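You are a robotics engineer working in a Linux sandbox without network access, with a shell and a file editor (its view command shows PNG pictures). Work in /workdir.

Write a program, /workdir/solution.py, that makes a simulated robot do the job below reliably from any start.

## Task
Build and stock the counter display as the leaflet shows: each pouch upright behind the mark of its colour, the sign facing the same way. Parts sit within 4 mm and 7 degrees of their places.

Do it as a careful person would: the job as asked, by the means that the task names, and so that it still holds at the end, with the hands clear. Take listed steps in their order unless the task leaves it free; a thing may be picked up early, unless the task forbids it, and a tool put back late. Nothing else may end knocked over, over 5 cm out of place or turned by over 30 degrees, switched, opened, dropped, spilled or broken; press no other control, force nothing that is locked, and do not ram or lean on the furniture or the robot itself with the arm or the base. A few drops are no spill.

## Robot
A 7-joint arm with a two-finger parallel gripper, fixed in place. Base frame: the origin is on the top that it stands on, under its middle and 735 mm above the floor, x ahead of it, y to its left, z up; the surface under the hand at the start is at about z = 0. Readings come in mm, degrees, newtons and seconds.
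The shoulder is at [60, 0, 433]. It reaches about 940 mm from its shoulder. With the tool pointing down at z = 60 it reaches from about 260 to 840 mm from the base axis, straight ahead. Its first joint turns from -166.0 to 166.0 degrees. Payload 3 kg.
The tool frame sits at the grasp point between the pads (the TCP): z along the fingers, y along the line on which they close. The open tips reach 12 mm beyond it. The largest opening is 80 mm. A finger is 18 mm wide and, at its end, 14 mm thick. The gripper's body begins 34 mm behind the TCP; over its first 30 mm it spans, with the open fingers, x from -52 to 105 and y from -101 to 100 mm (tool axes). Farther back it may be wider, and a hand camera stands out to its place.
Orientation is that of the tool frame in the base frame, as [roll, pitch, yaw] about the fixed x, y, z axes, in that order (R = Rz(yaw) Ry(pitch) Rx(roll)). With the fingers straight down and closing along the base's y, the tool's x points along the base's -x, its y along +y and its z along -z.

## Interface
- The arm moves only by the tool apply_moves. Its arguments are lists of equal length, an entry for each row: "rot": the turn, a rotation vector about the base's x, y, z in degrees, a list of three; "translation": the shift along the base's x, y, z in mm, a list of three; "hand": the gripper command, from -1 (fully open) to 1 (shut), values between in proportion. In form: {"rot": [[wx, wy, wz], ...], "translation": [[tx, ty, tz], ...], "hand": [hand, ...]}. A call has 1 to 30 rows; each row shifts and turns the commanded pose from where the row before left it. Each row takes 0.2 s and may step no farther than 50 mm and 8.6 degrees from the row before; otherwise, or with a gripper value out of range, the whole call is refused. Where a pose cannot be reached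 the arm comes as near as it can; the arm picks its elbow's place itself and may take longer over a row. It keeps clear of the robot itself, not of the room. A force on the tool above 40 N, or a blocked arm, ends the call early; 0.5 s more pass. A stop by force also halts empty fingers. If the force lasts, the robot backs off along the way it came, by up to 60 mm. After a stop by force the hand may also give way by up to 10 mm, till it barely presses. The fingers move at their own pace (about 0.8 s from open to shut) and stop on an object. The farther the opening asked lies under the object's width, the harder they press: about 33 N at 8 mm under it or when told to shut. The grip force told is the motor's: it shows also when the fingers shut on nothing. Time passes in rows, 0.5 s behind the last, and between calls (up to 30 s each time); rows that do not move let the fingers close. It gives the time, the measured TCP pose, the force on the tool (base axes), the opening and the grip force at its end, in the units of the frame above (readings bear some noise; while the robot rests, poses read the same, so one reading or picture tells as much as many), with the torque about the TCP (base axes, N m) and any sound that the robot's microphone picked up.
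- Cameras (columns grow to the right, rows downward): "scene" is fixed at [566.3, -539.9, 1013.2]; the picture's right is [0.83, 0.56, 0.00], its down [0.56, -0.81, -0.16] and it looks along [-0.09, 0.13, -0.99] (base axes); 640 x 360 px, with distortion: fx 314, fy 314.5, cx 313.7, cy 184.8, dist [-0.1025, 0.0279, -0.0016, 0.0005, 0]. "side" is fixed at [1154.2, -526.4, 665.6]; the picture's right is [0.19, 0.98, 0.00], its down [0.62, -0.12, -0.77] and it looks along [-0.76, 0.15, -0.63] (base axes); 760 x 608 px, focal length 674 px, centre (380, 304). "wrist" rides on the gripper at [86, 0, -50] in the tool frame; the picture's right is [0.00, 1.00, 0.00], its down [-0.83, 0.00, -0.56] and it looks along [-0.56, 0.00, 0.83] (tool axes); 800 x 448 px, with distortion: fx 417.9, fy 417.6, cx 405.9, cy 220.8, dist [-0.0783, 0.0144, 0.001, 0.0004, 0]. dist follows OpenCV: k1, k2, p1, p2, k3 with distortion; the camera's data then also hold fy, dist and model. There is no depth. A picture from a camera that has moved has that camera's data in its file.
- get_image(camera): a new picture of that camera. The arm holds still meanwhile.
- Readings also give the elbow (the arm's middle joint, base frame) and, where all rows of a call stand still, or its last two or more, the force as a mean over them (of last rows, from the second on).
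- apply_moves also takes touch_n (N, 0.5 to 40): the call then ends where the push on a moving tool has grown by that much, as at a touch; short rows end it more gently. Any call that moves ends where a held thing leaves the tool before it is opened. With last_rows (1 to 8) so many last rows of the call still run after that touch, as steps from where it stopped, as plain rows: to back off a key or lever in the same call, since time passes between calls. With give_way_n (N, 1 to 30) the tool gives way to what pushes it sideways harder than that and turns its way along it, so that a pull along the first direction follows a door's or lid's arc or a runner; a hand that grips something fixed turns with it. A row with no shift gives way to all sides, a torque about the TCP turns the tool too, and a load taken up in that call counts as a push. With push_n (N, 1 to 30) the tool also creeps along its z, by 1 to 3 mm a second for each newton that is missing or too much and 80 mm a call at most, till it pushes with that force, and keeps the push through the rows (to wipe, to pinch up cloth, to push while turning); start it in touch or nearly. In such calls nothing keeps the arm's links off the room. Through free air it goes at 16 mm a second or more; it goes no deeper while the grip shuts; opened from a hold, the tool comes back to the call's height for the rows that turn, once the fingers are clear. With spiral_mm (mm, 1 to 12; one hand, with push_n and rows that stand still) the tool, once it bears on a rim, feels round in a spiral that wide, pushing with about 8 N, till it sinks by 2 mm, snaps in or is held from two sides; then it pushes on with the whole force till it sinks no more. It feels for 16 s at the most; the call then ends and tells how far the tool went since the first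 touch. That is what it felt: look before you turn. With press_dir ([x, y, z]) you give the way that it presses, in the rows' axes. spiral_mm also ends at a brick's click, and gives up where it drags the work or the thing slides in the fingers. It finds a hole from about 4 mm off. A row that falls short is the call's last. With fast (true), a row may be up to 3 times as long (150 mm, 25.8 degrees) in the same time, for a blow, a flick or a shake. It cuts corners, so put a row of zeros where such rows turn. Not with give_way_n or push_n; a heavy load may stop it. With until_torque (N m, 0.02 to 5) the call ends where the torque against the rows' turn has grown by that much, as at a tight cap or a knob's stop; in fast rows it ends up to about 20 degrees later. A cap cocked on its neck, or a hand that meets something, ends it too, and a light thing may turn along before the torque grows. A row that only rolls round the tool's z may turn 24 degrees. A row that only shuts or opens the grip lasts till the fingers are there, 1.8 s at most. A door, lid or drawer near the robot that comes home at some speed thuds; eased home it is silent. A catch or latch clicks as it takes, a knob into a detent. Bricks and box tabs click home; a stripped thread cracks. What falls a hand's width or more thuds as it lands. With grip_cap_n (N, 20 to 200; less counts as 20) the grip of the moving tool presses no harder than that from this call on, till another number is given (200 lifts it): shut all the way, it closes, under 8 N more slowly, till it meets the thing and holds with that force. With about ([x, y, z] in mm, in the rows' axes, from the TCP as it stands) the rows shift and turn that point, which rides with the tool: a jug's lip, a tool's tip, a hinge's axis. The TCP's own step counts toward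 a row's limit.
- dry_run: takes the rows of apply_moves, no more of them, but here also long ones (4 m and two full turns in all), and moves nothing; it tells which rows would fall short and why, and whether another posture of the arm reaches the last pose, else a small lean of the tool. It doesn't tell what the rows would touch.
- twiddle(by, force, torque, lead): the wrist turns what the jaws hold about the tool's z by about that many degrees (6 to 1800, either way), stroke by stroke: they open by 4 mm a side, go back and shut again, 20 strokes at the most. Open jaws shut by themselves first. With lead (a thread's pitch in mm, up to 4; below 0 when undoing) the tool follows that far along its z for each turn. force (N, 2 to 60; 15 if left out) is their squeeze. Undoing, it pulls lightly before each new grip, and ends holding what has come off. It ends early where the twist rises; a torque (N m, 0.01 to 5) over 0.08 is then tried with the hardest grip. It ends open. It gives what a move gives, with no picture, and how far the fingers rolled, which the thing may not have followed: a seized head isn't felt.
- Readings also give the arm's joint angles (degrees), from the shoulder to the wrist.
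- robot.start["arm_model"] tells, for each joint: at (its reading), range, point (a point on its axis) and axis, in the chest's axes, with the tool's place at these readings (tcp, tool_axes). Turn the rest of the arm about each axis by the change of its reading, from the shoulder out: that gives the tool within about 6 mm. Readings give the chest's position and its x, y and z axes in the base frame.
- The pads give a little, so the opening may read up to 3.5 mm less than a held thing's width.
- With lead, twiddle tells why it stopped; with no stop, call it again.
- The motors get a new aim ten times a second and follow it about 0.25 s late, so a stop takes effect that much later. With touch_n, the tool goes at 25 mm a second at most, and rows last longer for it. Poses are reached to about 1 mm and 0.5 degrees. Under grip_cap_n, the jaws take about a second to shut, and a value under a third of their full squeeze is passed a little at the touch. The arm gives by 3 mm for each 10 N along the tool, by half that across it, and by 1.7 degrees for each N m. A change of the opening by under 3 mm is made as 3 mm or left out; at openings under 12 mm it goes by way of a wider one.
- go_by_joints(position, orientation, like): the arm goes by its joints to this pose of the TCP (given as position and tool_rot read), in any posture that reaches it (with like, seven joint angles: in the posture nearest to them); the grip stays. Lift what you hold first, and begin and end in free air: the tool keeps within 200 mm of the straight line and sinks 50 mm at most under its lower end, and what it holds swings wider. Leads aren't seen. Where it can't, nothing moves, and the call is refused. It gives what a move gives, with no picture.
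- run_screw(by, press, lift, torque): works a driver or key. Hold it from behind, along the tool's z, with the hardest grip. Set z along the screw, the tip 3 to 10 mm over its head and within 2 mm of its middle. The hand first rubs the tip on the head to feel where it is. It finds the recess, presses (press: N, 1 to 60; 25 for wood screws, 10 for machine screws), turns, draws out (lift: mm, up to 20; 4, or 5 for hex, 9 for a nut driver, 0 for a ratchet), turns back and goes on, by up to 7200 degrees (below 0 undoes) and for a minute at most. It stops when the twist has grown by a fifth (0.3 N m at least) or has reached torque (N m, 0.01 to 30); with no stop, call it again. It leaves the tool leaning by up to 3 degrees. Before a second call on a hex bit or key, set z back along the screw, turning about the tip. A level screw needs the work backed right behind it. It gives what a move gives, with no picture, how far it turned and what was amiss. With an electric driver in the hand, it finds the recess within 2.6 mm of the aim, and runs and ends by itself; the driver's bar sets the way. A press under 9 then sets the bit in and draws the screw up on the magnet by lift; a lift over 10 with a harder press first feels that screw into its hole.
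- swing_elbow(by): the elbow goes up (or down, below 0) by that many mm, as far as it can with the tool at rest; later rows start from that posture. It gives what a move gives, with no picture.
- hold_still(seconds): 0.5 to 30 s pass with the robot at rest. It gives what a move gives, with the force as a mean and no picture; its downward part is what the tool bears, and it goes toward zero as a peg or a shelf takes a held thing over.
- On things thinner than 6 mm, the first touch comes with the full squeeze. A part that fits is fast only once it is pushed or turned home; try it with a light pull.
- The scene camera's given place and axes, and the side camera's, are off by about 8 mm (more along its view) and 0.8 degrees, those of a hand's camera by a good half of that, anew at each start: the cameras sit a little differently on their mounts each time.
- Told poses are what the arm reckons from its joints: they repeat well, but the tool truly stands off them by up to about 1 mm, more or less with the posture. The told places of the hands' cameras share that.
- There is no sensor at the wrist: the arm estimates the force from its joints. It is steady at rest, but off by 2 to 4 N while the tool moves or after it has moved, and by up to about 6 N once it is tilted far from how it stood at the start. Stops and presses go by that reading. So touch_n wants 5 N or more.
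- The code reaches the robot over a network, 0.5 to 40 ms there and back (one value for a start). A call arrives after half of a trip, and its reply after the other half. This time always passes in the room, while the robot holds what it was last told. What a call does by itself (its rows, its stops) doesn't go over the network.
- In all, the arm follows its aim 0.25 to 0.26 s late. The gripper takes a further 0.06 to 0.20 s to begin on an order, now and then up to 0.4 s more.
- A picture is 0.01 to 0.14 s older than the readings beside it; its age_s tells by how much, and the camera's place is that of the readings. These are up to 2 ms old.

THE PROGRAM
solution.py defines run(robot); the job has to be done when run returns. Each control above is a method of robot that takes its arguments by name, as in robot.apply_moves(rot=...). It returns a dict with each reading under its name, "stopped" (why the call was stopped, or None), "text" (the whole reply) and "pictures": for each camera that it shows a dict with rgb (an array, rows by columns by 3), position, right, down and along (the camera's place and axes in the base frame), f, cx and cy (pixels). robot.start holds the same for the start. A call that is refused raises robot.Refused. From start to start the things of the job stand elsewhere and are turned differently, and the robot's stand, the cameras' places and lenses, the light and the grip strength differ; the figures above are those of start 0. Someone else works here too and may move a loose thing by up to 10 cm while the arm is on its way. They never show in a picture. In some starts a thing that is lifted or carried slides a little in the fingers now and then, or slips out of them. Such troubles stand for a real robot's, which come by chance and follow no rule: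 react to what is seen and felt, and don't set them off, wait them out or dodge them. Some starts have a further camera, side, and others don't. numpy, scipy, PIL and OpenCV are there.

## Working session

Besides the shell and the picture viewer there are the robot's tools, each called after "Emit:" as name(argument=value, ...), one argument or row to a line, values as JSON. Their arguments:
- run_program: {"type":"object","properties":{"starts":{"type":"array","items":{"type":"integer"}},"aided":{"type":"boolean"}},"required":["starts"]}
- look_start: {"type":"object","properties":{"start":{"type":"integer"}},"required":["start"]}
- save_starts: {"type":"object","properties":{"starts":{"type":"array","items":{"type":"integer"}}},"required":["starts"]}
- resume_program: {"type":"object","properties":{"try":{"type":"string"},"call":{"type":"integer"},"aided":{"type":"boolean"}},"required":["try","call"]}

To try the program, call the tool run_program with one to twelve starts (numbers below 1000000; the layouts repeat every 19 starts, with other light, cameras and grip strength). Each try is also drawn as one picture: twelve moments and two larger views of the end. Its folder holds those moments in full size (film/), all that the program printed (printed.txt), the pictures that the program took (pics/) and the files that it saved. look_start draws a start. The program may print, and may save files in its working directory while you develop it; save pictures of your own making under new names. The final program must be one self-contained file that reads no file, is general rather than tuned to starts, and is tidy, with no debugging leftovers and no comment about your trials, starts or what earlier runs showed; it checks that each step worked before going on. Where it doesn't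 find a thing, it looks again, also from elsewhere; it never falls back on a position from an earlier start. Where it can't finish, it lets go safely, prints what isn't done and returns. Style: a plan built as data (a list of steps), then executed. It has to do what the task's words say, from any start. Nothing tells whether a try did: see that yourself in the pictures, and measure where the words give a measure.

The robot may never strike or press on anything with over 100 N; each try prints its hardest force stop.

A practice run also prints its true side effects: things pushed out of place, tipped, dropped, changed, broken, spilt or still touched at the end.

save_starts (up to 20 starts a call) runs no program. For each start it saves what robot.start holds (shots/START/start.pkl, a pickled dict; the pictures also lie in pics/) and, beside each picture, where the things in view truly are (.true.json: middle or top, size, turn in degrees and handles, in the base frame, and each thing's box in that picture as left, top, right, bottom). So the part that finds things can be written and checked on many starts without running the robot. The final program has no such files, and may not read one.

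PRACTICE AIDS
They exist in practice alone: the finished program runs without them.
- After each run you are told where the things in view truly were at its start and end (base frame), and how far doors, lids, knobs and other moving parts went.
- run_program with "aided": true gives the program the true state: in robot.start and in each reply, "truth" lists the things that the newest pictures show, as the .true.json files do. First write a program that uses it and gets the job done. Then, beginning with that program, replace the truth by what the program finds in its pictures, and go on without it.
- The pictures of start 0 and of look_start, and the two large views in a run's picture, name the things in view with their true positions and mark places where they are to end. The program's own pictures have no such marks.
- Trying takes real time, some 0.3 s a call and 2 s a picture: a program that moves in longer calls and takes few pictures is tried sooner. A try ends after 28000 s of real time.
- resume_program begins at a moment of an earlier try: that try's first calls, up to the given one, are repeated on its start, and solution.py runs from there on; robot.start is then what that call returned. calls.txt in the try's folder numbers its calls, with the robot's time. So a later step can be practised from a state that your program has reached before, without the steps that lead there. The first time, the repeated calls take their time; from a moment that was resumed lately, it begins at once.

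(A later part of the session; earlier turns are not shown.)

```bash
cd /workdir; ls; ls src dev; wc -l src/*.py; cat src/00_head.py src/10_geometry.py src/20_vision.py
```

```text
__pycache__
dev
pics
runs
shots
solution.py
src
src_016
start0
tab.py
dev:
astray.py
base0.py
build.sh
colours.py
conf.py
dropdata.py
drops.py
ed.py
evalpouch.py
evaltrack.py
explib.py
final.py
fit0.py
geo.py
hooks.py
inhand.py
judged.py
kin.py
leaf.py
lib.py
pouchpath.py
pouchreg.py
refine.py
shots.py
show.py
slides.py

src:
00_head.py
10_geometry.py
20_vision.py
25_kinds.py
30_arm.py
40_planner.py
50_finding.py
55_astray.py
60_job.py
   28 src/00_head.py
  208 src/10_geometry.py
  262 src/20_vision.py
  105 src/25_kinds.py
  186 src/30_arm.py
  182 src/40_planner.py
  127 src/50_finding.py
  100 src/55_astray.py
  454 src/60_job.py
 1652 total
"""Builds and stocks the counter display.  Lengths are in mm, angles in degrees, forces in N."""
import math
from dataclasses import dataclass, replace
from functools import cached_property, lru_cache
from itertools import permutations, product

import cv2
import numpy as np
from numpy.linalg import inv
from scipy.optimize import least_squares
from scipy.spatial import ConvexHull, cKDTree
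from scipy.spatial.transform import Rotation

SIDE_X = 95.2
MARK_X = (-59.1, 0.0, 59.1)
EDGE_NOISE = 0.5
PITCHES = (0, -8, 8, -15, 15, -22, 22, -29, 29, -36, 36, -43, 43)
AJAR = 13.0         # the opening with which the fingers go round a part
TOUCH = 7.0
CRUISE = 300.0      # nothing on the counter, the leaflet included, is this tall
COLOURS = {         # hue, its tolerance, and the purity from which a colour counts
    'red': (2, 14, 0.48), 'yellow': (45, 13, 0.57), 'green': (122, 40, 0.3),
    'pink': (335, 19, 0.35), 'blue': (217, 28, 0.38),
}
TINTS = {           # log(red / green) and log(green / blue) over those of the counter, and their tolerances
    'counter': (0, 0, 0.06, 0.085), 'paper': (-0.12, -0.15, 0.08, 0.09), 'card': (0.07, 0.25, 0.11, 0.17),
}
FLAVOURS = ('green', 'yellow', 'red')


# ---------------------------------------------------------------- geometry

def unit(vector):
    return np.asarray(vector, float) / np.linalg.norm(vector)


def wrap(angle):
    return (angle + 180) % 360 - 180


def pose(turn, place):
    result = np.eye(4)
    result[:3, :3], result[:3, 3] = turn, place
    return result


def shift(x=0.0, y=0.0, z=0.0):
    return pose(np.eye(3), (x, y, z))


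def spin(x=0.0, y=0.0, z=0.0):
    """A turn by a rotation vector in degrees."""
    return pose(Rotation.from_rotvec((x, y, z), degrees=True).as_matrix(), 0)


def nudge(change):
    """The pose for a shift and a rotation vector, or the poses for rows of them."""
    change = np.asarray(change, float)
    result = np.tile(np.eye(4), change.shape[:-1] + (1, 1))
    result[..., :3, :3] = Rotation.from_rotvec(change[..., 3:], degrees=True).as_matrix()
    result[..., :3, 3] = change[..., :3]
    return result


def yawed(angles):
    return nudge(np.outer(angles, (0, 0, 0, 0, 0, 1)))


def difference(origin, other):
    """The shift and the turn that lead from one pose to another, in the first one's axes."""
    step = inv(origin) @ other
    return np.r_[step[:3, 3], Rotation.from_matrix(step[:3, :3]).as_rotvec(degrees=True)]


def apply(transform, points):
    offset = transform[:3, 3] if transform.ndim == 2 else transform[:, None, :3, 3]
    return np.asarray(points, float) @ transform[..., :3, :3].swapaxes(-1, -2) + offset


def yaw_of(transform):
    return np.degrees(np.arctan2(transform[1, 0], transform[0, 0]))


def levelled(place, height):
    return shift(*place[:2, 3], height) @ spin(z=yaw_of(place))


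def hand_turn(heading, pitch=0.0):
    """Fingers down and the hand camera looking toward heading; pitch swings the fingertips that way."""
    return spin(z=heading) @ spin(y=180 - pitch)


def tilt_of(place):
    return np.degrees(np.arccos(np.clip(place[2, 2], -1, 1)))


def box(x, y, z):
    return np.array(list(product(x, y, z)), float)


def outline(corners):
    return [(corner, corners[(i + 1) % len(corners)]) for i, corner in enumerate(corners)]


class Shape:
    """Convex solids (for hiding and clearance) and the edges that show in pictures.

    The edges of a labelled shape run counterclockwise round patches of vivid colour.
    """

    def __init__(self, solids, edges=(), labelled=False, spacing=5):
        self.labelled = labelled
        hulls = [ConvexHull(corners) for corners in solids]
        faces = [np.unique(hull.equations.round(6), axis=0) for hull in hulls]
        self.faces = np.array([np.resize(face, (max(map(len, faces)), 4)) for face in faces])
        self.corners = np.vstack(solids)
        self.hull = self.corners[ConvexHull(self.corners).vertices]
        self.middle = (self.corners.min(0) + self.corners.max(0)) / 2
        self.half = self.corners.max(0) - self.middle
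        self.radius = np.linalg.norm(self.corners - self.middle, axis=1).max()
        skin = []
        for hull in hulls:
            for a, b, c in hull.points[hull.simplices]:
                count = int(max(np.linalg.norm(b - a), np.linalg.norm(c - a)) / 0.6 / spacing) + 1
                u, v = np.array([(i, j) for i in range(count + 1) for j in range(count + 1 - i)]).T / count
                skin.append(a + np.outer(u, b - a) + np.outer(v, c - a))
        skin = np.vstack([self.corners] + skin)
        self.skin = skin[np.unique((skin / spacing).round(), axis=0, return_index=True)[1]]
        samples = []
        for number, (a, b) in enumerate(np.array(edges, float)):
            length = np.linalg.norm(b - a)
            count = max(2, int(length / 3.5))
            for share in (np.arange(count) + 1) / (count + 1):
                samples.append((*(a + share * (b - a)), *(b - a) / length, number))
        samples = np.array(samples).reshape(-1, 7)
        self.points, self.tangents, self.edge_numbers = samples[:, :3], samples[:, 3:6], samples[:, 6]

    def distance(self, points):
        """A lower bound of each point's distance from the shape, below 0 inside."""
        return (points @ self.faces[..., :3].transpose(0, 2, 1) + self.faces[:, None, :, 3]).max(2).min(0)

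    def entry(self, eye, points, grown=0.0):
        """At what share of its length each line from the eye to a point enters the shape; inf if it doesn't."""
        near = (self.faces[..., :3] @ eye + self.faces[..., 3] - grown)[:, None]
        far = points @ self.faces[..., :3].transpose(0, 2, 1) + self.faces[:, None, :, 3] - grown
        with np.errstate(divide='ignore', invalid='ignore'):
            crossing = near / (near - far)
        enters = np.where(near > 0, np.where(far > 0, 2, crossing), 0).max(2)
        leaves = np.where((far > 0) & (near <= 0), crossing, 1).min(2)
        return np.where(enters < leaves, enters, np.inf).min(0)


def extrusion(profile, thickness, axis):
    """An upright profile, drawn out along x (axis 0) or y (axis 1)."""
    def corner(u, z, side):
        return (side * thickness / 2, u, z) if axis == 0 else (u, side * thickness / 2, z)

    sides = outline(profile)
    cuts = sorted({u for u, _ in profile})
    solids = []
    for left, right in zip(cuts, cuts[1:]):
        spans = [sorted(side) for side in sides if min(side)[0] <= left and max(side)[0] >= right]
        solids.append([corner(u, np.interp(u, *zip(*span)), side)
                       for span in spans for u in (left, right) for side in (-1, 1)])
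    edges = [(corner(*a, side), corner(*b, side)) for a, b in sides for side in (-1, 1) if math.dist(a, b) > 3]
    edges += [(corner(*a, -1), corner(*a, 1)) for a in profile]
    return Shape(solids, edges)


def side_shape():
    def notch(y, top):
        return [(y - 5.5, top), (y - 3.45, top - 2), (y - 3.45, top - 18),
                (y + 3.45, top - 18), (y + 3.45, top - 2), (y + 5.5, top)]

    notches = notch(-40, 56) + notch(-8, 96) + notch(24, 131.2) + notch(40, 168)
    return extrusion([(-53, 0), (-53, 52.5), (-50, 56)] + notches + [(50, 168), (53, 165), (53, 0)], 6, 0)


def board_shape(height):
    """A rail or the sign: a board with two notches in its lower edge."""
    half = [(89.3, 0), (91.3, 2), (91.3, 18), (99.5, 18), (99.5, 2), (101.5, 0),
            (110, 0), (110, height - 3), (107, height)]
    return extrusion(half + [(-x, z) for x, z in half[::-1]], 6, 1)


def step_shape():
    return extrusion([(-18.8, 0), (-18.8, 48), (13.2, 48), (13.2, 61.8), (18.8, 61.8), (18.8, 0)], 180.6, 0)


def pouch_shape():
    """The film is clear, so only the two labels give edges."""
    body = box((-27.5, 27.5), (-10.5, 10.5), (0, 56))
    roof = np.vstack([box((-27.5, 27.5), (-10.5, 10.5), (56,)), box((-27.5, 27.5), (-0.4, 0.4), (80,))])
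    fin = box((-27.5, 27.5), (-0.4, 0.4), (80, 92))
    end = [(22.3, 1, 81.3), (22.3, 4.9, 71.4), (22.3, 9.9, 61.5)]
    label = [(-22.3, 1, 81.3)] + end + [(-x, y, z) for x, y, z in end[:0:-1]]
    return Shape([body, roof, fin], outline(label) + outline(apply(spin(z=180), label)), labelled=True)


def base_shape():
    inner, outer, end, front, back, top = SIDE_X - 3.4, SIDE_X + 3.4, 53.5, -11.9, 27.9, 24
    solids = [box((-inner, inner), (-66, front), (0, top)), box((-inner, inner), (back, 66), (0, top)),
              box((-inner, inner), (front - 1, back + 1), (0, 16))]
    edges = outline([(-118, -66, top), (118, -66, top), (118, 66, top), (-118, 66, top)])
    edges += [((-inner, y, z), (inner, y, z)) for y in (front, back) for z in (16, top)]
    for s in (-1, 1):
        solids += [box((s * outer, s * 118), (-66, 66), (0, top))]
        solids += [box((s * (inner - 1), s * (outer + 1)), (y * end, y * 66), (0, top)) for y in (-1, 1)]
        slot = [(inner, front), (inner, -end), (outer, -end), (outer, end), (inner, end), (inner, back)]
        edges += outline([(s * x, y, top) for x, y in slot])[:-1]
    for x in MARK_X:
        edges += outline([(x - 26, -63.6, 24.6), (x + 26, -63.6, 24.6), (x + 26, -46.6, 24.6), (x - 26, -46.6, 24.6)])
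    return Shape(solids, edges)


def leaflet_shape(margin):
    sheet = np.array([(-210 - margin, 0, 0), (210 + margin, 0, 0), (210 + margin, 186, 265), (-210 - margin, 186, 265)])
    return Shape([np.vstack([sheet - (0, margin, 0), sheet + (0, 2 + margin, 0)])], outline(sheet), spacing=12)


@lru_cache(maxsize=None)
def finger_shape(opening):
    solids = []
    for s in (-1, 1):
        y = s * opening / 2
        solids += [box((-9, 9), (y, y + s * 14), (-8, 12)),
                   np.vstack([box((-9, 9), (y, y + s * 15), (-6,)), box((-11, 11), (y, y + s * 27), (-24, -34))])]
    return Shape(solids)


def palm_shape():
    """The hand without its fingers: body, counter block, wrist, camera and the camera's stalk."""
    camera = apply(shift(86, 0, -50) @ spin(y=-34), box((-17, 17), (-17, 17), (-32, 0)))
    stalk = np.vstack([box((22,), (-7, 7), (-103, -87)), box((92,), (-7, 7), (-81, -65))])
    return Shape([box((-24, 24), (-101, 100), (-110, -34)), box((-52, -22), (-20, 20), (-95, -34)),
                  box((-50, 50), (-101, 50), (-260, -100)), camera, stalk])


# ---------------------------------------------------------------- pictures and edge fitting

def sample(image, pixels):
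    return cv2.remap(image, pixels.astype(np.float32), None, cv2.INTER_CUBIC, borderMode=cv2.BORDER_REPLICATE)


class View:
    """One picture with its camera.  eye is the camera's pose: x right, y down, z along the view."""

    def __init__(self, picture):
        self.rgb = np.asarray(picture['rgb'])
        self.smooth = cv2.GaussianBlur(self.rgb.astype(np.float32), (0, 0), 0.6)
        axes = Rotation.from_matrix(np.array([picture[key] for key in ('right', 'down', 'along')]).T).as_matrix()
        self.told = pose(axes, picture['position'])
        self.eye = self.told
        self.focal = np.array([picture['f'], picture.get('fy', picture['f'])])
        self.centre = np.array([picture['cx'], picture['cy']])
        self.lens = picture.get('dist', [0] * 5)
        self.size = np.array(self.rgb.shape[1::-1])
        self.tool = None
        self.opening = None
        self.carried = []
        self.counter_tint = None
        self.likenesses = {}

    @cached_property
    def vividness(self):
        """How pure the colour is, with thin lettering filled in."""
        purity = 1 - (self.smooth.min(2) + 8) / (self.smooth.max(2) + 8)
        return cv2.morphologyEx(purity, cv2.MORPH_CLOSE, cv2.getStructuringElement(cv2.MORPH_ELLIPSE, (7, 7)))

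    @cached_property
    def tint(self):
        return -np.diff(np.log(cv2.GaussianBlur(self.smooth, (0, 0), 1).clip(0) + 8))

    def likeness(self, colour):
        """How well each pixel shows a colour, from 0 to 1."""
        if colour in self.likenesses:
            return self.likenesses[colour]
        if colour in TINTS:
            off = (self.tint - self.counter_tint - TINTS[colour][:2]) / TINTS[colour][2:]
            likeness = np.exp(-0.7 * (off ** 4).sum(2))
        else:
            hue, width, purity = COLOURS[colour]
            hues = cv2.cvtColor(self.smooth, cv2.COLOR_RGB2HSV)[..., 0]
            likeness = np.exp(-(wrap(hues - hue) / width) ** 4) * np.clip(0.5 + (self.vividness - purity) / 0.16, 0, 1)
        return self.likenesses.setdefault(colour, likeness.astype(np.float32))

    def project(self, points, eye=None):
        """Pixels of the points; those behind or far beside the camera land outside the picture."""
        local = apply(inv(self.eye if eye is None else eye), points)
        depth = np.maximum(local[..., 2], 1e-3)
        x, y = np.clip(local[..., 0] / depth, -1.6, 1.6), np.clip(local[..., 1] / depth, -1.6, 1.6)
        k1, k2, p1, p2, k3 = self.lens
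        r2 = x * x + y * y
        gain = 1 + r2 * (k1 + r2 * (k2 + r2 * k3))
        bent = np.stack([x * gain + 2 * p1 * x * y + p2 * (r2 + 2 * x * x),
                         y * gain + 2 * p2 * x * y + p1 * (r2 + 2 * y * y)], -1)
        return bent * self.focal + self.centre

    def contains(self, pixels, margin=5):
        return ((pixels > margin) & (pixels < self.size - 1 - margin)).all(-1)

    def blocked(self, points, others, shape=None):
        """At what share of its length each line of sight meets the hand, its load or another thing; inf if not."""
        blockers = [(other.shape, other.pose, 0.8) for other in (*others, *self.carried)]
        if shape is not None:
            blockers.append((*shape, -0.1))
        if self.tool is not None:
            blockers.append((finger_shape(round(self.opening)), self.tool, 2.0))
        shares = np.full(len(points), np.inf)
        for blocker, place, grown in blockers:
            back = inv(place)
            local, eye = apply(back, points), apply(back, self.eye[:3, 3])
            ray = local - eye
            share = np.clip(ray @ (blocker.middle - eye) / (ray * ray).sum(1), 0, 1)
            close = np.linalg.norm(eye + share[:, None] * ray - blocker.middle, axis=1) < blocker.radius + 3
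            if close.any():
                shares[close] = np.minimum(shares[close], blocker.entry(eye, local[close], grown))
        return shares

    def open_to(self, points, shape=None, others=()):
        """Which points are in the picture and not hidden."""
        seen = self.contains(self.project(points))
        seen[seen] = np.isinf(self.blocked(points[seen], others, shape))
        return seen

    def depths(self, things):
        """How far along the view the things are at each pixel; inf where there is none."""
        grid = np.stack(np.meshgrid(*[np.arange(1.5, size, 4) for size in self.size]), -1)
        flat = cv2.undistortPoints(((grid - self.centre) / self.focal).reshape(-1, 1, 2), np.eye(3), np.array(self.lens, float))
        shares = self.blocked(apply(self.eye, 2000 * np.c_[flat[:, 0], np.ones(len(flat))]), things)
        return 2000 * shares.reshape(grid.shape[:2]).repeat(4, 0).repeat(4, 1)[:self.size[1], :self.size[0]]


class Probes:
    """Short scans across the edges that a thing should show in a view."""

    def __init__(self, view, shape, place, chosen, reach):
        self.view, self.reach = view, reach
        self.local = shape.points[chosen]
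        points = apply(place, self.local)
        self.pixels = view.project(points)
        along = view.project(points + shape.tangents[chosen] @ place[:3, :3].T) - self.pixels
        along /= np.linalg.norm(along, axis=1, keepdims=True) + 1e-9
        self.normals = along[:, ::-1] * (-1, 1)
        self.weights = self.uncrowded(shape.edge_numbers[chosen])
        steps = np.arange(-reach - 1, reach + 1.1, 0.5)
        line = self.pixels[:, None] + steps[:, None] * self.normals[:, None]
        image = view.vividness if shape.labelled else view.smooth
        scan = sum(sample(image, line + k * along[:, None]) for k in (-1.5, 0, 1.5)) / 3
        if shape.labelled:
            slope = 6 * (scan[:, :-2] - scan[:, 2:]).clip(0)
        else:
            scan /= 2 * np.sqrt(scan.mean((1, 2), keepdims=True).clip(0) + 20)
            slope = np.linalg.norm(scan[:, 2:] - scan[:, :-2], axis=2)
        before, self.slope, after = slope[:, :-2], slope[:, 1:-1], slope[:, 2:]
        floor = max(0.1, 2.2 * np.percentile(slope, 30))
        self.peaks = (self.slope > before) & (self.slope >= after) & (self.slope > floor)
        self.strength = np.where(self.peaks, self.slope / (self.slope + 3 * floor), 0)
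        self.offsets = steps[2:-2] + 0.25 * (before - after) / np.minimum(before - 2 * self.slope + after, -1e-6)

    def uncrowded(self, edge_numbers):
        """Less weight where a parallel edge lies so close that the two blur into one."""
        weights = np.ones(len(self.pixels))
        a, b = cKDTree(self.pixels).query_pairs(9, output_type='ndarray').T
        across = np.abs(((self.pixels[a] - self.pixels[b]) * self.normals[a]).sum(1))
        parallel = np.abs((self.normals[a] * self.normals[b]).sum(1)) > 0.95
        crowded = (edge_numbers[a] != edge_numbers[b]) & parallel & (across < 3.2)
        weights[a[crowded]] = weights[b[crowded]] = 0.15
        return weights

    def slopes(self, transforms):
        """How far each edge moves across itself under each of these changed poses (thing, eye)."""
        moved = [self.view.project(apply(place, self.local), eye) for place, eye in transforms]
        return ((np.array(moved) - self.pixels) * self.normals).sum(2).T

    def votes(self, offsets, blur):
        """The support for each column of trial offsets."""
        width = np.arange(-int(4 * blur) - 1, int(4 * blur) + 2)
        table = np.zeros_like(self.strength)
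        padded = np.pad(self.strength, ((0, 0), (len(width) // 2,) * 2))
        for start, k in enumerate(width):
            np.maximum(table, padded[:, start:start + table.shape[1]] * np.exp(-(k / 2 / blur) ** 2 / 2), out=table)
        table[:, [0, -1]] = 0
        index = np.clip(np.rint(2 * (offsets + self.reach)), 0, table.shape[1] - 1).astype(int)
        return self.weights @ np.take_along_axis(table, index, 1)

    def nearest(self, blur):
        """The offset of the likeliest edge in each scan, and its weight (0 where there is none)."""
        score = np.where(self.peaks, np.sqrt(self.slope) * np.exp(-(self.offsets / blur) ** 2 / 2), 0)
        rows, best = np.arange(len(score)), score.argmax(1)
        return self.offsets[rows, best], self.strength[rows, best] * self.weights

    def found(self):
        return (self.peaks & (np.abs(self.offsets) < 0.9)).any(1)


@dataclass
class Fit:
    pose: np.ndarray
    support: float = 0.0    # the share of the expected edges that are there
    count: float = 0.0      # how many edge points were expected
    ends: float = 0.0       # the same share for the edges that fix the place along the pivot's x

    def good(self, support=0.6, count=25):
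        return self.support >= support and self.count >= count


def probe(views, shape, place, others, reach, shown=None):
    """Probes for each view, and which edge points they stand for."""
    if shown is None:
        shown = [view.open_to(apply(place, shape.points), (shape, place), others) for view in views]
    return [Probes(view, shape, place, chosen, reach) for view, chosen in zip(views, shown) if chosen.sum() > 3], shown


def fit_edges(views, shape, place, doubt, others=(), pivot=None):
    """Moves a shape from a guessed pose till its edges lie on those in the views.

    doubt holds the guess's standard deviations: shifts along and turns about the axes of pivot,
    a pose in the shape's frame.
    """
    doubt = np.maximum(np.array(doubt, float), 1e-4)
    pivot = shift(*shape.middle) if pivot is None else pivot
    change, width = np.zeros(6), 1.0
    random = np.random.default_rng(0)

    def placed(step):
        return place @ pivot @ nudge(step) @ inv(pivot)

    def linear(probes):
        return probes.slopes([(placed(change + 0.01 * axis), None) for axis in np.eye(6)]) / 0.01

    for _ in range(4):
        scans, _ = probe(views, shape, placed(change), others, 1)
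        if not scans:
            return Fit(place)
        slopes = [linear(scan) for scan in scans]
        sway = np.percentile(np.linalg.norm(np.vstack(slopes) * doubt * width, axis=1), 70)
        if sway < 1:
            break
        scans, _ = probe(views, shape, placed(change), others, int(min(3 * sway + 3, 70)))
        trials, scale = random.normal(size=(1500, 6)) * doubt * width, width
        for _ in range(3):
            trials[0] = 0 if scale == width else trials[0]
            score = sum(scan.votes(slope @ trials.T, max(0.7, sway * scale / width / 5))
                        for scan, slope in zip(scans, slopes))
            score = score / (score.max() + 1e-9) - 0.004 * (((change + trials) / doubt) ** 2).sum(1)
            leaders = trials[np.argsort(-score)[:20]]
            scale *= 0.4
            trials = np.vstack([leaders, np.repeat(leaders, 30, 0) + random.normal(size=(600, 6)) * doubt * scale])
        change, width = change + leaders[0], width * 0.3
    shown = None
    for blur in (2.5, 2.0, 1.5, 1.2, 1.0, 1.0):
        scans, shown = probe(views, shape, placed(change), others, 5, shown)
        if not scans:
            return Fit(place)
        slopes = np.vstack([linear(scan) for scan in scans])
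        offsets, weights = np.hstack([scan.nearest(blur) for scan in scans])
        step = np.zeros(6)
        for _ in range(4):
            trust = weights / (1 + ((offsets - slopes @ step) / (0.4 * blur)) ** 2) ** 2 / EDGE_NOISE ** 2
            normal = slopes.T * trust @ slopes + np.diag(doubt ** -2)
            step = np.linalg.solve(normal, slopes.T @ (trust * offsets) - change / doubt ** 2)
        change += step
    weights, found = np.hstack([(scan.weights, scan.found()) for scan in scans])
    across = weights * (np.abs(slopes[:, 0]) > 0.3 * np.linalg.norm(slopes[:, :3], axis=1))
    return Fit(placed(change), weights @ found / weights.sum(), weights.sum(), across @ found / (across.sum() + 1))


def calibrate(views, shape, place, mount):
    """Fits the hand camera's offset on its mount and a level shape's pose to views from all round.

    Returns the offset, the pose, and the worst view's share of edges that are where they should be.
    """
    doubt = np.r_[6, 6, 12, 1, 1, 1, 20, 20, 0.7, 0.1, 0.1, 5, np.tile([0.3, 0.3, 0.3, 0.03, 0.03, 0.03], len(views))]
    sightings = []
    for view in views:
        view.eye = view.told @ mount
        own = fit_edges([view], shape, place, (6, 6, 6, 0.8, 0.8, 1.5))
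        own = fit_edges([view], shape, own.pose, (1, 1, 2, 0.5, 0.5, 0.3))
        scans, _ = probe([view], shape, own.pose, (), 5)
        if not scans or not own.good():
            return mount, place, 0.0
        offsets, weights = scans[0].nearest(1.0)
        sightings.append((scans[0], offsets, weights / (1 + (offsets / 0.4) ** 2) ** 2))
    level = shift(*place[:2, 3]) @ spin(z=yaw_of(place))

    def misfits(values):
        return [scan.slopes([(level @ nudge(values[6:12]), scan.view.told @ nudge(values[:6]) @ nudge(wobble))])[:, 0]
                - offsets for (scan, offsets, _), wobble in zip(sightings, values[12:].reshape(-1, 6))]

    def cost(values):
        edges = [misfit * np.sqrt(weights) / EDGE_NOISE for misfit, (_, _, weights) in zip(misfits(values), sightings)]
        return np.hstack(edges + [values / doubt])

    values = least_squares(cost, np.zeros(len(doubt)), x_scale=doubt, max_nfev=12).x
    wobble = np.abs(values[12:] / doubt[12:]).max()
    shares = [np.average(np.abs(misfit) < 1, weights=weights) for misfit, (_, _, weights) in zip(misfits(values), sightings)]
    return nudge(values[:6]), level @ nudge(values[6:12]), min(shares) if wobble < 6 else 0.0
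```

```bash
cd /workdir; cat src/25_kinds.py src/30_arm.py src/40_planner.py
```

```text
# ---------------------------------------------------------------- the kit and the plan

@dataclass(frozen=True, eq=False)
class Kind:
    name: str
    shape: Shape
    patches: tuple = ()         # level cuts (x, y, half length, half width, z) in which its colour shows
    colourings: tuple = ()      # the colours that those patches may have
    holds: tuple = ()           # places (x, y) on its upper edge where it may be held, the best first
    depth: float = 0.0          # how far under that edge the fingertips may go
    heading: float = 0.0        # of the hand, in the part's frame, for pads flat on its faces
    reversible: bool = False    # it may go in either way round
    leans: tuple = (0,)         # it yields to pads that lean by so much
    hops: tuple = ()            # sideways offsets (x, y) to try when it won't go in
    floor: float = 6.0          # the height at which it stands at first
    slack: float = 10.0         # it counts as home if it stops no farther over its seat
    pinch: float = 5.5          # the opening when it is held
    sure: float = 0.68          # the share of its edges that proves it to be there

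    @property
    def axes(self):
        """A pose in its middle, with x along it."""
        return shift(*self.shape.middle) @ spin(z=self.heading)

    def proved(self, fit, allowance=0.0):
        return fit.support > self.sure - allowance and fit.ends > 0.75 * self.sure - allowance / 2


def both_ways(*places, y=0):
    return ((0, y), *[(sign * x, y) for x in places for sign in (1, -1)])


def plain(*colours):
    return tuple((colour,) * 3 for colour in colours)


NUDGES = ((0, 0), (0, 0), (2.5, 0.8), (-2.5, -0.8), (2.5, -0.8), (-2.5, 0.8), (5.5, 0), (-5.5, 0))
BASE = Kind('base', base_shape(), tuple((x, -55, 25, 7, 24.6) for x in MARK_X), tuple(permutations(FLAVOURS)),
            floor=0.0)
SIDE = Kind('side', side_shape(), ((0, 0, 3, 51, 30), (0, 21, 3, 30, 75), (0, 40, 3, 12, 125)), plain('card'),
            tuple((0, y) for y in (42, 34, 24, 12, 4)), 34, heading=90, slack=6,
            hops=2 * both_ways(0.3, 0.1, 0.6) + both_ways(1, 1.5))
STEP = Kind('step block', step_shape(), ((0, 0, 89, 17, 46), (0, 16, 89, 3, 60)), plain('blue'),
            both_ways(12, 24, 32, 38, y=16), 12, slack=5,
            hops=((0, 0), (0, 0), (-0.1, 0), (0, 0.8), (-0.1, -0.8), (0, 1.5), (0, -1.5)))
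RAIL = Kind('rail', board_shape(36), ((0, 0, 108, 3, 34), (0, 0, 108, 3, 24)), plain('pink'),
            both_ways(8, 16, 24, 34), 24, reversible=True, hops=NUDGES)
SIGN = Kind('sign', board_shape(68), ((0, 0, 108, 3, 66), (0, 0, 108, 3, 54)), plain('yellow'),
            both_ways(8, 16, 24), 30, hops=NUDGES)
POUCH = Kind('pouch', pouch_shape(), ((0, 0, 21, 3, 76), (0, 0, 21, 7, 64)), plain(*FLAVOURS),
             both_ways(6, 12), 11, reversible=True, leans=(0, 5, -5, 10, -10), hops=NUDGES, pinch=1.1, sure=0.36)
LEAFLET = Kind('leaflet', leaflet_shape(9), floor=0.0)
PARTS = (SIGN, RAIL, SIDE, POUCH, STEP)
STANCES = (spin(), spin(y=90), spin(y=-90), spin(x=90), spin(x=-90), spin(x=180))


@dataclass(frozen=True)
class Step:
    name: str
    kind: Kind
    seat: tuple         # the middle of the part's foot, in the base's frame
    entry: float        # the height over the seat at which the part first comes between others
    mark: int = None    # the colour mark that a pouch stands behind
    drop: int = 0       # a part may be let go this far over its seat


PLAN = [
    Step('left side', SIDE, (-SIDE_X, 0, 10), 14),
    Step('right side', SIDE, (SIDE_X, 0, 10), 14),
    Step('step block', STEP, (0, 8, 16), 126),
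    Step('front rail', RAIL, (0, -40, 30), 36),
    Step('middle rail', RAIL, (0, -8, 70), 36),
    Step('back rail', RAIL, (0, 24, 105.2), 36),
    *[Step(f'back {place} pouch', POUCH, (MARK_X[mark], 9, 64), 78, mark)
      for mark, place in enumerate(('left', 'middle', 'right'))],
    *[Step(f'front {place} pouch', POUCH, (MARK_X[mark], -25, 24), 82, mark, drop=14)
      for mark, place in enumerate(('left', 'middle', 'right'))],
    Step('sign', SIGN, (0, 40, 142), 36),
]


@dataclass(eq=False)
class Thing:
    kind: Kind
    pose: np.ndarray
    colours: tuple = None
    step: Step = None       # the step that has put it into the display
    seated: bool = None     # whether it sits there as it should; None till that is seen
    astray: bool = False    # it does not stand upright on its tray

    @property
    def shape(self):
        return self.kind.shape

    @property
    def middle(self):
        return apply(self.pose, self.shape.middle)

    def shows(self, colour):
        return self.kind is LEAFLET or colour == ('card' if self.kind is BASE else self.colours[0])

    def overlaps(self, other):
        return (other.shape.distance(apply(inv(other.pose) @ self.pose, self.shape.skin)) < 2).mean() > 0.08


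# ---------------------------------------------------------------- the arm

class Trouble(Exception):
    """Something went otherwise than planned; the step is begun anew."""


class Kinematics:
    """The arm's chain, for choosing postures with the elbow up and the joints off their stops."""

    def __init__(self, start):
        model = start['arm_model']
        axes, origin = np.array(start['chest axes'], float).T, np.array(start['chest position'], float)
        self.at = np.array(model['at'], float)
        self.low, self.high = np.array(model['range'], float).T
        self.points = np.array(model['point']) @ axes.T + origin
        self.axes = np.array([unit(axes @ axis) for axis in model['axis']])
        self.tool = pose(axes @ np.array(model['tool_axes']).T, axes @ model['tcp'] + origin)
        self.shoulder = self.points[0]

    def bearing(self, places):
        away = np.asarray(places)[..., :2] - self.shoulder[:2]
        return np.degrees(np.arctan2(away[..., 1], away[..., 0]))

    def forward(self, joints):
        """Tool poses, and each joint's point and axis, for rows of joint angles."""
        chain = np.tile(np.eye(4), (len(joints), 1, 1))
        points, axes = [], []
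        for point, axis, angle in zip(self.points, self.axes, np.radians(joints - self.at).T):
            points.append(chain[:, :3, :3] @ point + chain[:, :3, 3])
            axes.append(chain[:, :3, :3] @ axis)
            twist = np.zeros((4, 4))
            twist[:3, :3], twist[:3, 3] = np.cross(np.eye(3), axis), np.cross(point, axis)
            chain = chain @ (np.eye(4) + np.multiply.outer(np.sin(angle), twist)
                             + np.multiply.outer(1 - np.cos(angle), twist @ twist))
        return chain @ self.tool, np.stack(points, 1), np.stack(axes, 1)

    def solve(self, poses, seeds=None):
        """Joint angles for each tool pose, and how strained each posture is (inf if out of reach)."""
        poses = np.asarray(poses)
        if seeds is not None:
            return self.descend(poses, np.array(seeds, float))
        bearing = self.bearing(poses[:, :3, 3])
        heading = np.degrees(np.arctan2(poses[:, 1, 1], poses[:, 0, 1])) - 90
        middle = (self.low[6] + self.high[6]) / 2
        seeds = np.tile([0., 25, 0, 115, 0, 40, 0], (len(poses), 1))
        seeds[:, 0], seeds[:, 6] = bearing, middle + wrap(bearing - heading - middle)
        joints, strain = self.descend(poses, seeds.copy())
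        hard = np.flatnonzero((strain > 5) & (joints[:, 3] > 100))
        for swing in (-30, 30) if len(hard) else ():
            other, other_strain = self.descend(poses[hard], seeds[hard] + [-swing, 0, swing, 0, 0, 0, 0])
            better = other_strain < strain[hard]
            joints[hard[better]], strain[hard[better]] = other[better], other_strain[better]
        return joints, strain

    def descend(self, poses, joints):
        upright = np.array([0, 0, 1, 0, 0, 0, 0])
        margin = np.array([12, 12, 12, 6, 12, 8, 14])
        for count in range(28):
            tools, points, axes = self.forward(joints)
            turn = Rotation.from_matrix(poses[:, :3, :3] @ tools[:, :3, :3].transpose(0, 2, 1)).as_rotvec()
            error = np.hstack([poses[:, :3, 3] - tools[:, :3, 3], 300 * turn])
            jacobian = np.radians(np.concatenate([np.cross(axes, tools[:, None, :3, 3] - points), 300 * axes], 2))
            over = joints - np.clip(joints, self.low + margin, self.high - margin)
            ease = 0.01 if count < 23 else 0.0
            damping = 0.02 + ease * (60 * (over != 0) + upright)
            normal = jacobian @ jacobian.transpose(0, 2, 1) + damping[:, :, None] * np.eye(7)
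            pull = (jacobian @ error[:, :, None])[:, :, 0] - ease * (60 * over + upright * joints)
            step = np.linalg.solve(normal, pull[:, :, None])[:, :, 0]
            joints += step * np.minimum(1, 20 / (np.abs(step).max(1, keepdims=True) + 1e-9))
        slack = np.minimum(joints - self.low, self.high - joints)
        out = np.radians(self.bearing(poses[:, :3, 3]))
        elbow = points[:, 3] - self.shoulder
        aside = np.abs(elbow[:, 1] * np.cos(out) - elbow[:, 0] * np.sin(out))
        behind = np.maximum(0, -elbow[:, 0] * np.cos(out) - elbow[:, 1] * np.sin(out))
        strain = (aside / 80) ** 2 + (behind / 70) ** 2 + (np.maximum(0, 55 - joints[:, 3]) / 10) ** 2
        strain += 6 * (np.maximum(0, 1 - slack / (2 * margin)) ** 2).sum(1)
        reached = (np.linalg.norm(error, axis=1) < 0.5) & (slack.min(1) > 1.5) & (joints[:, 3] > 32)
        natural = (aside < 160) & (behind < 130) & (np.abs(joints[:, 4]) < 70)
        return joints, np.where(reached & natural, strain, np.inf)


def between(start, end, share):
    turn = Rotation.from_matrix(end[:3, :3] @ start[:3, :3].T).as_rotvec() * share
    return pose(Rotation.from_rotvec(turn).as_matrix() @ start[:3, :3], start[:3, 3] + share * (end - start)[:3, 3])


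def gap(start, end):
    """The distance and the angle between two poses."""
    step = difference(start, end)
    return np.linalg.norm(step[:3]), np.linalg.norm(step[3:])


class Arm:
    """The robot's controls, with the commanded pose (aim) and the measured one (tool) kept up to date."""

    def __init__(self, robot):
        self.robot = robot
        self.kinematics = Kinematics(robot.start)
        self.note(robot.start)
        self.aim = self.tool
        self.asked_opening = min(self.opening, 80.0)
        self.told_mount = inv(self.tool) @ View(robot.start['pictures']['wrist']).told
        self.mount = np.eye(4)
        self.counter_tint = None

    def note(self, reading):
        self.reading = reading
        self.tool = pose(Rotation.from_euler('xyz', reading['tool_rot'], degrees=True).as_matrix(), reading['position'])
        self.joints = np.array(reading['joint angles'], float)
        self.opening = reading['opening']
        if reading['stopped']:
            self.aim = self.tool
        return reading['stopped']

    def arrival(self):
        """None if the tool has come to its aim."""
        length, angle = gap(self.aim, self.tool)
        if length < 6 and angle < 4:
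            return None
        self.aim = self.tool
        return 'the arm fell short'

    def glide(self, *goals, pace=30.0, **options):
        """Straight moves through the goals at pace mm a row.  Returns why they were stopped, or None."""
        rows = []
        for goal in goals:
            length, angle = gap(self.aim, goal)
            count = max(1, math.ceil(length / pace), math.ceil(angle / min(8.0, pace / 2)))
            turn = Rotation.from_matrix(goal[:3, :3] @ self.aim[:3, :3].T).as_rotvec(degrees=True)
            rows += [((turn / count).tolist(), ((goal - self.aim)[:3, 3] / count).tolist())] * count
            self.aim = goal
        for first in range(0, len(rows), 30):
            turns, shifts = map(list, zip(*rows[first:first + 30]))
            hand = [1 - self.asked_opening / 40] * len(turns)
            if self.note(self.robot.apply_moves(rot=turns, translation=shifts, hand=hand, **options)):
                return self.reading['stopped']
        return self.arrival()

    def swing(self, goal, joints, splits=2):
        """A move by joints to a chosen posture, in parts if need be.  Returns why it was stopped, or None."""
        angles = Rotation.from_matrix(goal[:3, :3]).as_euler('xyz', degrees=True)
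        try:
            reading = self.robot.go_by_joints(position=goal[:3, 3].tolist(), orientation=angles.tolist(),
                                              like=joints.tolist())
        except self.robot.Refused as refusal:
            halfway = (self.joints + joints) / 2
            via = self.kinematics.forward(halfway[None])[0][0]
            via[2, 3] = max(via[2, 3], min(self.aim[2, 3], goal[2, 3]))
            if not splits:
                return str(refusal)
            return self.swing(via, halfway, splits - 1) or self.swing(goal, joints, splits - 1)
        self.aim = goal
        return self.note(reading) or self.arrival()

    def trim(self, goal, lead=(0, 0, 0), within=0.5):
        """Brings a point in the tool's frame to its place at the goal; the joints stick too much for a finer turn."""
        for _ in range(4):
            miss = apply(goal, lead) - apply(self.tool, lead)
            if gap(self.tool, goal)[1] > 0.6:
                stopped = self.glide(goal @ inv(self.tool) @ self.aim)
            elif np.linalg.norm(miss * (1, 1, 0.6)) > within:
                stopped = self.glide(shift(*0.8 * miss) @ self.aim)
            else:
                return
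            if stopped:
                return

    def grip(self, opening):
        self.asked_opening = float(opening)
        return self.glide(self.aim)

    def rest(self, seconds=0.5):
        self.note(self.robot.hold_still(seconds=seconds))

    def look(self):
        """A picture from the hand camera, taken at rest."""
        self.rest()
        view = View(self.robot.get_image(camera='wrist')['pictures']['wrist'])
        view.eye = view.told @ self.mount
        view.tool, view.opening, view.counter_tint = self.tool, self.opening, self.counter_tint
        return view

    def overview(self):
        return View(self.robot.get_image(camera='scene')['pictures']['scene'])


# ---------------------------------------------------------------- grasps and paths

PALM = palm_shape()
STAND = Shape([box((-225, 155), (-135, 225), (70, 102)), box((-70, 135), (-80, 80), (100, 520))])


def cloud_of(things):
    """Points all over the things and the robot's own stand."""
    return np.vstack([STAND.skin[STAND.skin[:, 0] > -80]] + [apply(thing.pose, thing.shape.skin) for thing in things])


def clearance(shape, place, cloud, enough):
    """The least distance of a shape from the cloud and the table top, up to enough."""
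    low, high = shape.corners.min(0) - enough, shape.corners.max(0) + enough
    corners = apply(place, box(*zip(low, high)))
    cloud = cloud[((cloud > corners.min(0)) & (cloud < corners.max(0))).all(1)]
    local = apply(inv(place), cloud)
    local = local[((local > low) & (local < high)).all(1)]
    return min(enough, apply(place, shape.corners)[:, 2].min(), shape.distance(local).min(initial=enough))


def cramp(room):
    """The cost of having little clearance."""
    return max(0, 4.5 - room) / 2 + 4 * max(0, 2 - room)


class Hand:
    """The room taken by the hand, with its fingers at some opening, and by the thing that it holds."""

    def __init__(self, opening=AJAR, load=None, grip=None):
        self.solids = [(PALM, np.eye(4)), (finger_shape(round(opening)), np.eye(4))]
        if load is not None:
            self.solids.append((load.shape, inv(grip)))

    def room(self, tool, cloud, enough=12.0):
        return min(clearance(shape, tool @ place, cloud, enough) for shape, place in self.solids)

    def corners(self, tool):
        return np.vstack([apply(tool @ place, shape.corners) for shape, place in self.solids])

    def lowest(self, tool):
        return self.corners(tool)[:, 2].min()

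    def keeps_to(self, tool, target):
        """Whether the hand stays over its work: low down only close to it."""
        corners = self.corners(tool)
        aside = np.linalg.norm(corners[:, :2] - target[:2], axis=1)
        return (aside < np.where(corners[:, 2] > CRUISE - 15, 330, 150 + 0.3 * corners[:, 2])).all()


@dataclass
class Grasp:
    grip: np.ndarray            # the tool in the part's frame, once it is held
    lean: float = 0.0           # how the pads lean against the part as they shut
    cost: float = 0.0
    seat: np.ndarray = None     # the part in the base's frame as it is let go

    def pick(self, place):
        return place @ self.grip @ spin(x=self.lean)


@lru_cache(maxsize=None)
def grasps_of(kind):
    """The ways to hold a part from above, with the pads well on it and the palm clear of it."""
    pad = np.array([(x, 0, z) for x in np.linspace(-8, 8, 5) for z in np.linspace(-7, 11.5, 12)])
    skin, grasps = kind.shape.skin, []
    for (rank, hold), flip, pitch in product(enumerate(kind.holds), (0, 180), PITCHES):
        column = apply(shift(*hold) @ spin(z=kind.heading), box((-5, 5), (0,), np.arange(30, 170, 0.5)))
        top = column[kind.shape.distance(column) < 0.01, 2].max()
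        turn = hand_turn(kind.heading + flip, pitch)
        tip = apply(turn, box((-9, 9), (0,), (12,)))[:, 2].min()
        for lift in np.arange(0, kind.depth - 3.5, 3.5):
            grip = shift(*hold, top - kind.depth + lift - tip) @ turn
            covered = (kind.shape.distance(apply(grip, pad)) < 0.01).mean()
            if covered > 0.2 and PALM.distance(apply(inv(grip), skin)).min() > 4:
                cost = (pitch / 17) ** 2 + 0.08 * rank + 4 * (1 - covered) + 0.06 * lift + 8 * (covered < 0.33)
                grasps += [Grasp(grip, lean, cost + (lean / 5) ** 2) for lean in kind.leans]
    return sorted(grasps, key=lambda grasp: grasp.cost)


class Planner:
    def __init__(self, kinematics):
        self.kinematics = kinematics

    @staticmethod
    def seatings(grasp, step, base, cloud, least):
        """The ways to set a part that is held so into its seat with the hand clear of the display."""
        hand = Hand(AJAR - 4)
        for turn in (0, 180) if step.kind.reversible else (0,):
            seat = shift(*step.seat) @ spin(z=turn)
            room = hand.room(base @ shift(z=step.drop) @ seat @ grasp.grip, cloud)
            if room > least:
                drop = next(drop for drop in range(step.drop + 1) if drop == step.drop
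                            or hand.room(base @ shift(z=drop) @ seat @ grasp.grip, cloud) > 1.5)
                yield replace(grasp, seat=shift(z=drop) @ seat, cost=grasp.cost + 0.1 * drop + cramp(room))

    def best_seating(self, grasps, step, base, cloud, least=1.5):
        grasps = [seating for grasp in grasps for seating in self.seatings(grasp, step, base, cloud, least)]
        if not grasps:
            return None
        seated = np.array([base @ grasp.seat @ grasp.grip for grasp in grasps])
        joints, strain = self.kinematics.solve(seated)
        strain = np.maximum(strain, self.kinematics.solve(shift(z=step.entry + 25) @ seated, joints)[1])
        best = min((replace(grasp, cost=grasp.cost + extra) for grasp, extra in zip(grasps, strain)),
                   key=lambda grasp: grasp.cost)
        return best if np.isfinite(best.cost) else None

    def choose(self, thing, step, base, others, failed):
        """The best grasp that serves both to take a part and to seat it, unlike those that failed, or None."""
        cloud, hand = cloud_of(others), Hand()
        grasps = grasps_of(thing.kind)
        picks = np.array([grasp.pick(thing.pose) for grasp in grasps])
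        joints, strain = self.kinematics.solve(picks)
        fit = np.flatnonzero(np.isfinite(strain))
        if len(fit):
            above = self.kinematics.solve(shift(z=thing.kind.depth + 18) @ picks[fit], joints[fit])[1]
            strain[fit] = np.maximum(strain[fit], above)
        for grip in failed:
            strain += [6 * (np.linalg.norm(gap(grip, grasp.grip)) < 16) for grasp in grasps]
        ranked = sorted((grasp.cost + strain[i], i) for i, grasp in enumerate(grasps) if np.isfinite(strain[i]))
        best = None
        for first in range(0, min(len(ranked), 600), 20):
            if best and ranked[first][0] > best.cost - 1:
                break
            rooms = [(hand.room(picks[i], cloud), cost, i) for cost, i in ranked[first:first + 20]]
            batch = [replace(grasps[i], cost=cost + cramp(room)) for room, cost, i in rooms if room > 0.5]
            found = self.best_seating(batch, step, base, cloud)
            if found and (not best or found.cost < best.cost):
                best = found
        return best

    def climb(self, tool, joints, hand, cloud, height):
        """Poses and postures from a pose upward till all that the hand bears is over a height."""
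        path = [(tool, joints)]
        changes = list(product((0, 25, -25), (0, 7, -7)))
        while hand.lowest(tool) < height - 1 and len(path) < 14:
            rise = min(45, height - hand.lowest(tool) + 3)
            outward = spin(z=self.kinematics.bearing(tool[:3, 3]))
            options = [shift(*tool[:3, 3]) @ outward @ shift(x=out, z=rise) @ spin(y=lean) @ outward.T
                       @ pose(tool[:3, :3], 0) for out, lean in changes]
            postures, strain = self.kinematics.solve(options, [joints] * len(options))
            costs = np.minimum(strain, 1e3) + [abs(out) / 40 + abs(lean) / 9 for out, lean in changes]
            best = next(i for i in np.argsort(costs)
                        if i == 0 or min(hand.room(between(tool, options[i], share), cloud) for share in (0.5, 1)) > 8)
            tool, joints = options[best], postures[best]
            path.append((tool, joints))
        return path

    def straight(self, start, goal, joints, hand, cloud):
        """Whether a short straight move keeps the arm at ease and the hand clear."""
        length, angle = gap(start, goal)
        if length > 260 or angle > 50:
            return False
        path = [between(start, goal, share) for share in np.linspace(0, 1, 3 + int(length / 20 + angle / 8))]
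        strain = self.kinematics.solve(path, [joints] * len(path))[1]
        rooms = [hand.room(tool, cloud, 20) for tool in path]
        return np.isfinite(strain[1:]).all() and min(rooms) > min(rooms[0], rooms[-1]) - 1

    def vantages(self, target, distance, headings, camera, hand, cloud, count, over):
        """Tool poses over a height that show a point from far apart; the first headings are preferred.

        camera is the pose, in the tool's frame, whose z runs through where the point is to be in the picture.
        """
        tools, costs = [], []
        for (rank, heading), pitch, stretch in product(enumerate(headings), (-8, -20, 4, 16, -32, 28), (1, 1.2, 1.45)):
            turn = hand_turn(heading, pitch)
            tools.append(shift(*target - apply(turn @ camera, (0, 0, distance * stretch))) @ turn)
            costs.append(0.1 * rank + ((pitch + 8) / 20) ** 2 + 6 * (stretch - 1))
        tools = np.array(tools)
        costs = costs + self.kinematics.solve(tools)[1]
        sights = (tools @ camera)[:, :3, 2]
        chosen = []
        while len(chosen) < count and np.isfinite(costs.min()):
            best = costs.argmin()
            costs[best] = np.inf
            tool = tools[best]
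            if hand.lowest(tool) > over and hand.keeps_to(tool, target) and hand.room(tool, cloud, 30) >= 30:
                chosen.append(tool)
                costs += 6 * np.exp(-(np.linalg.norm(sights - sights[best], axis=1) / 0.45) ** 2)
        return chosen
```

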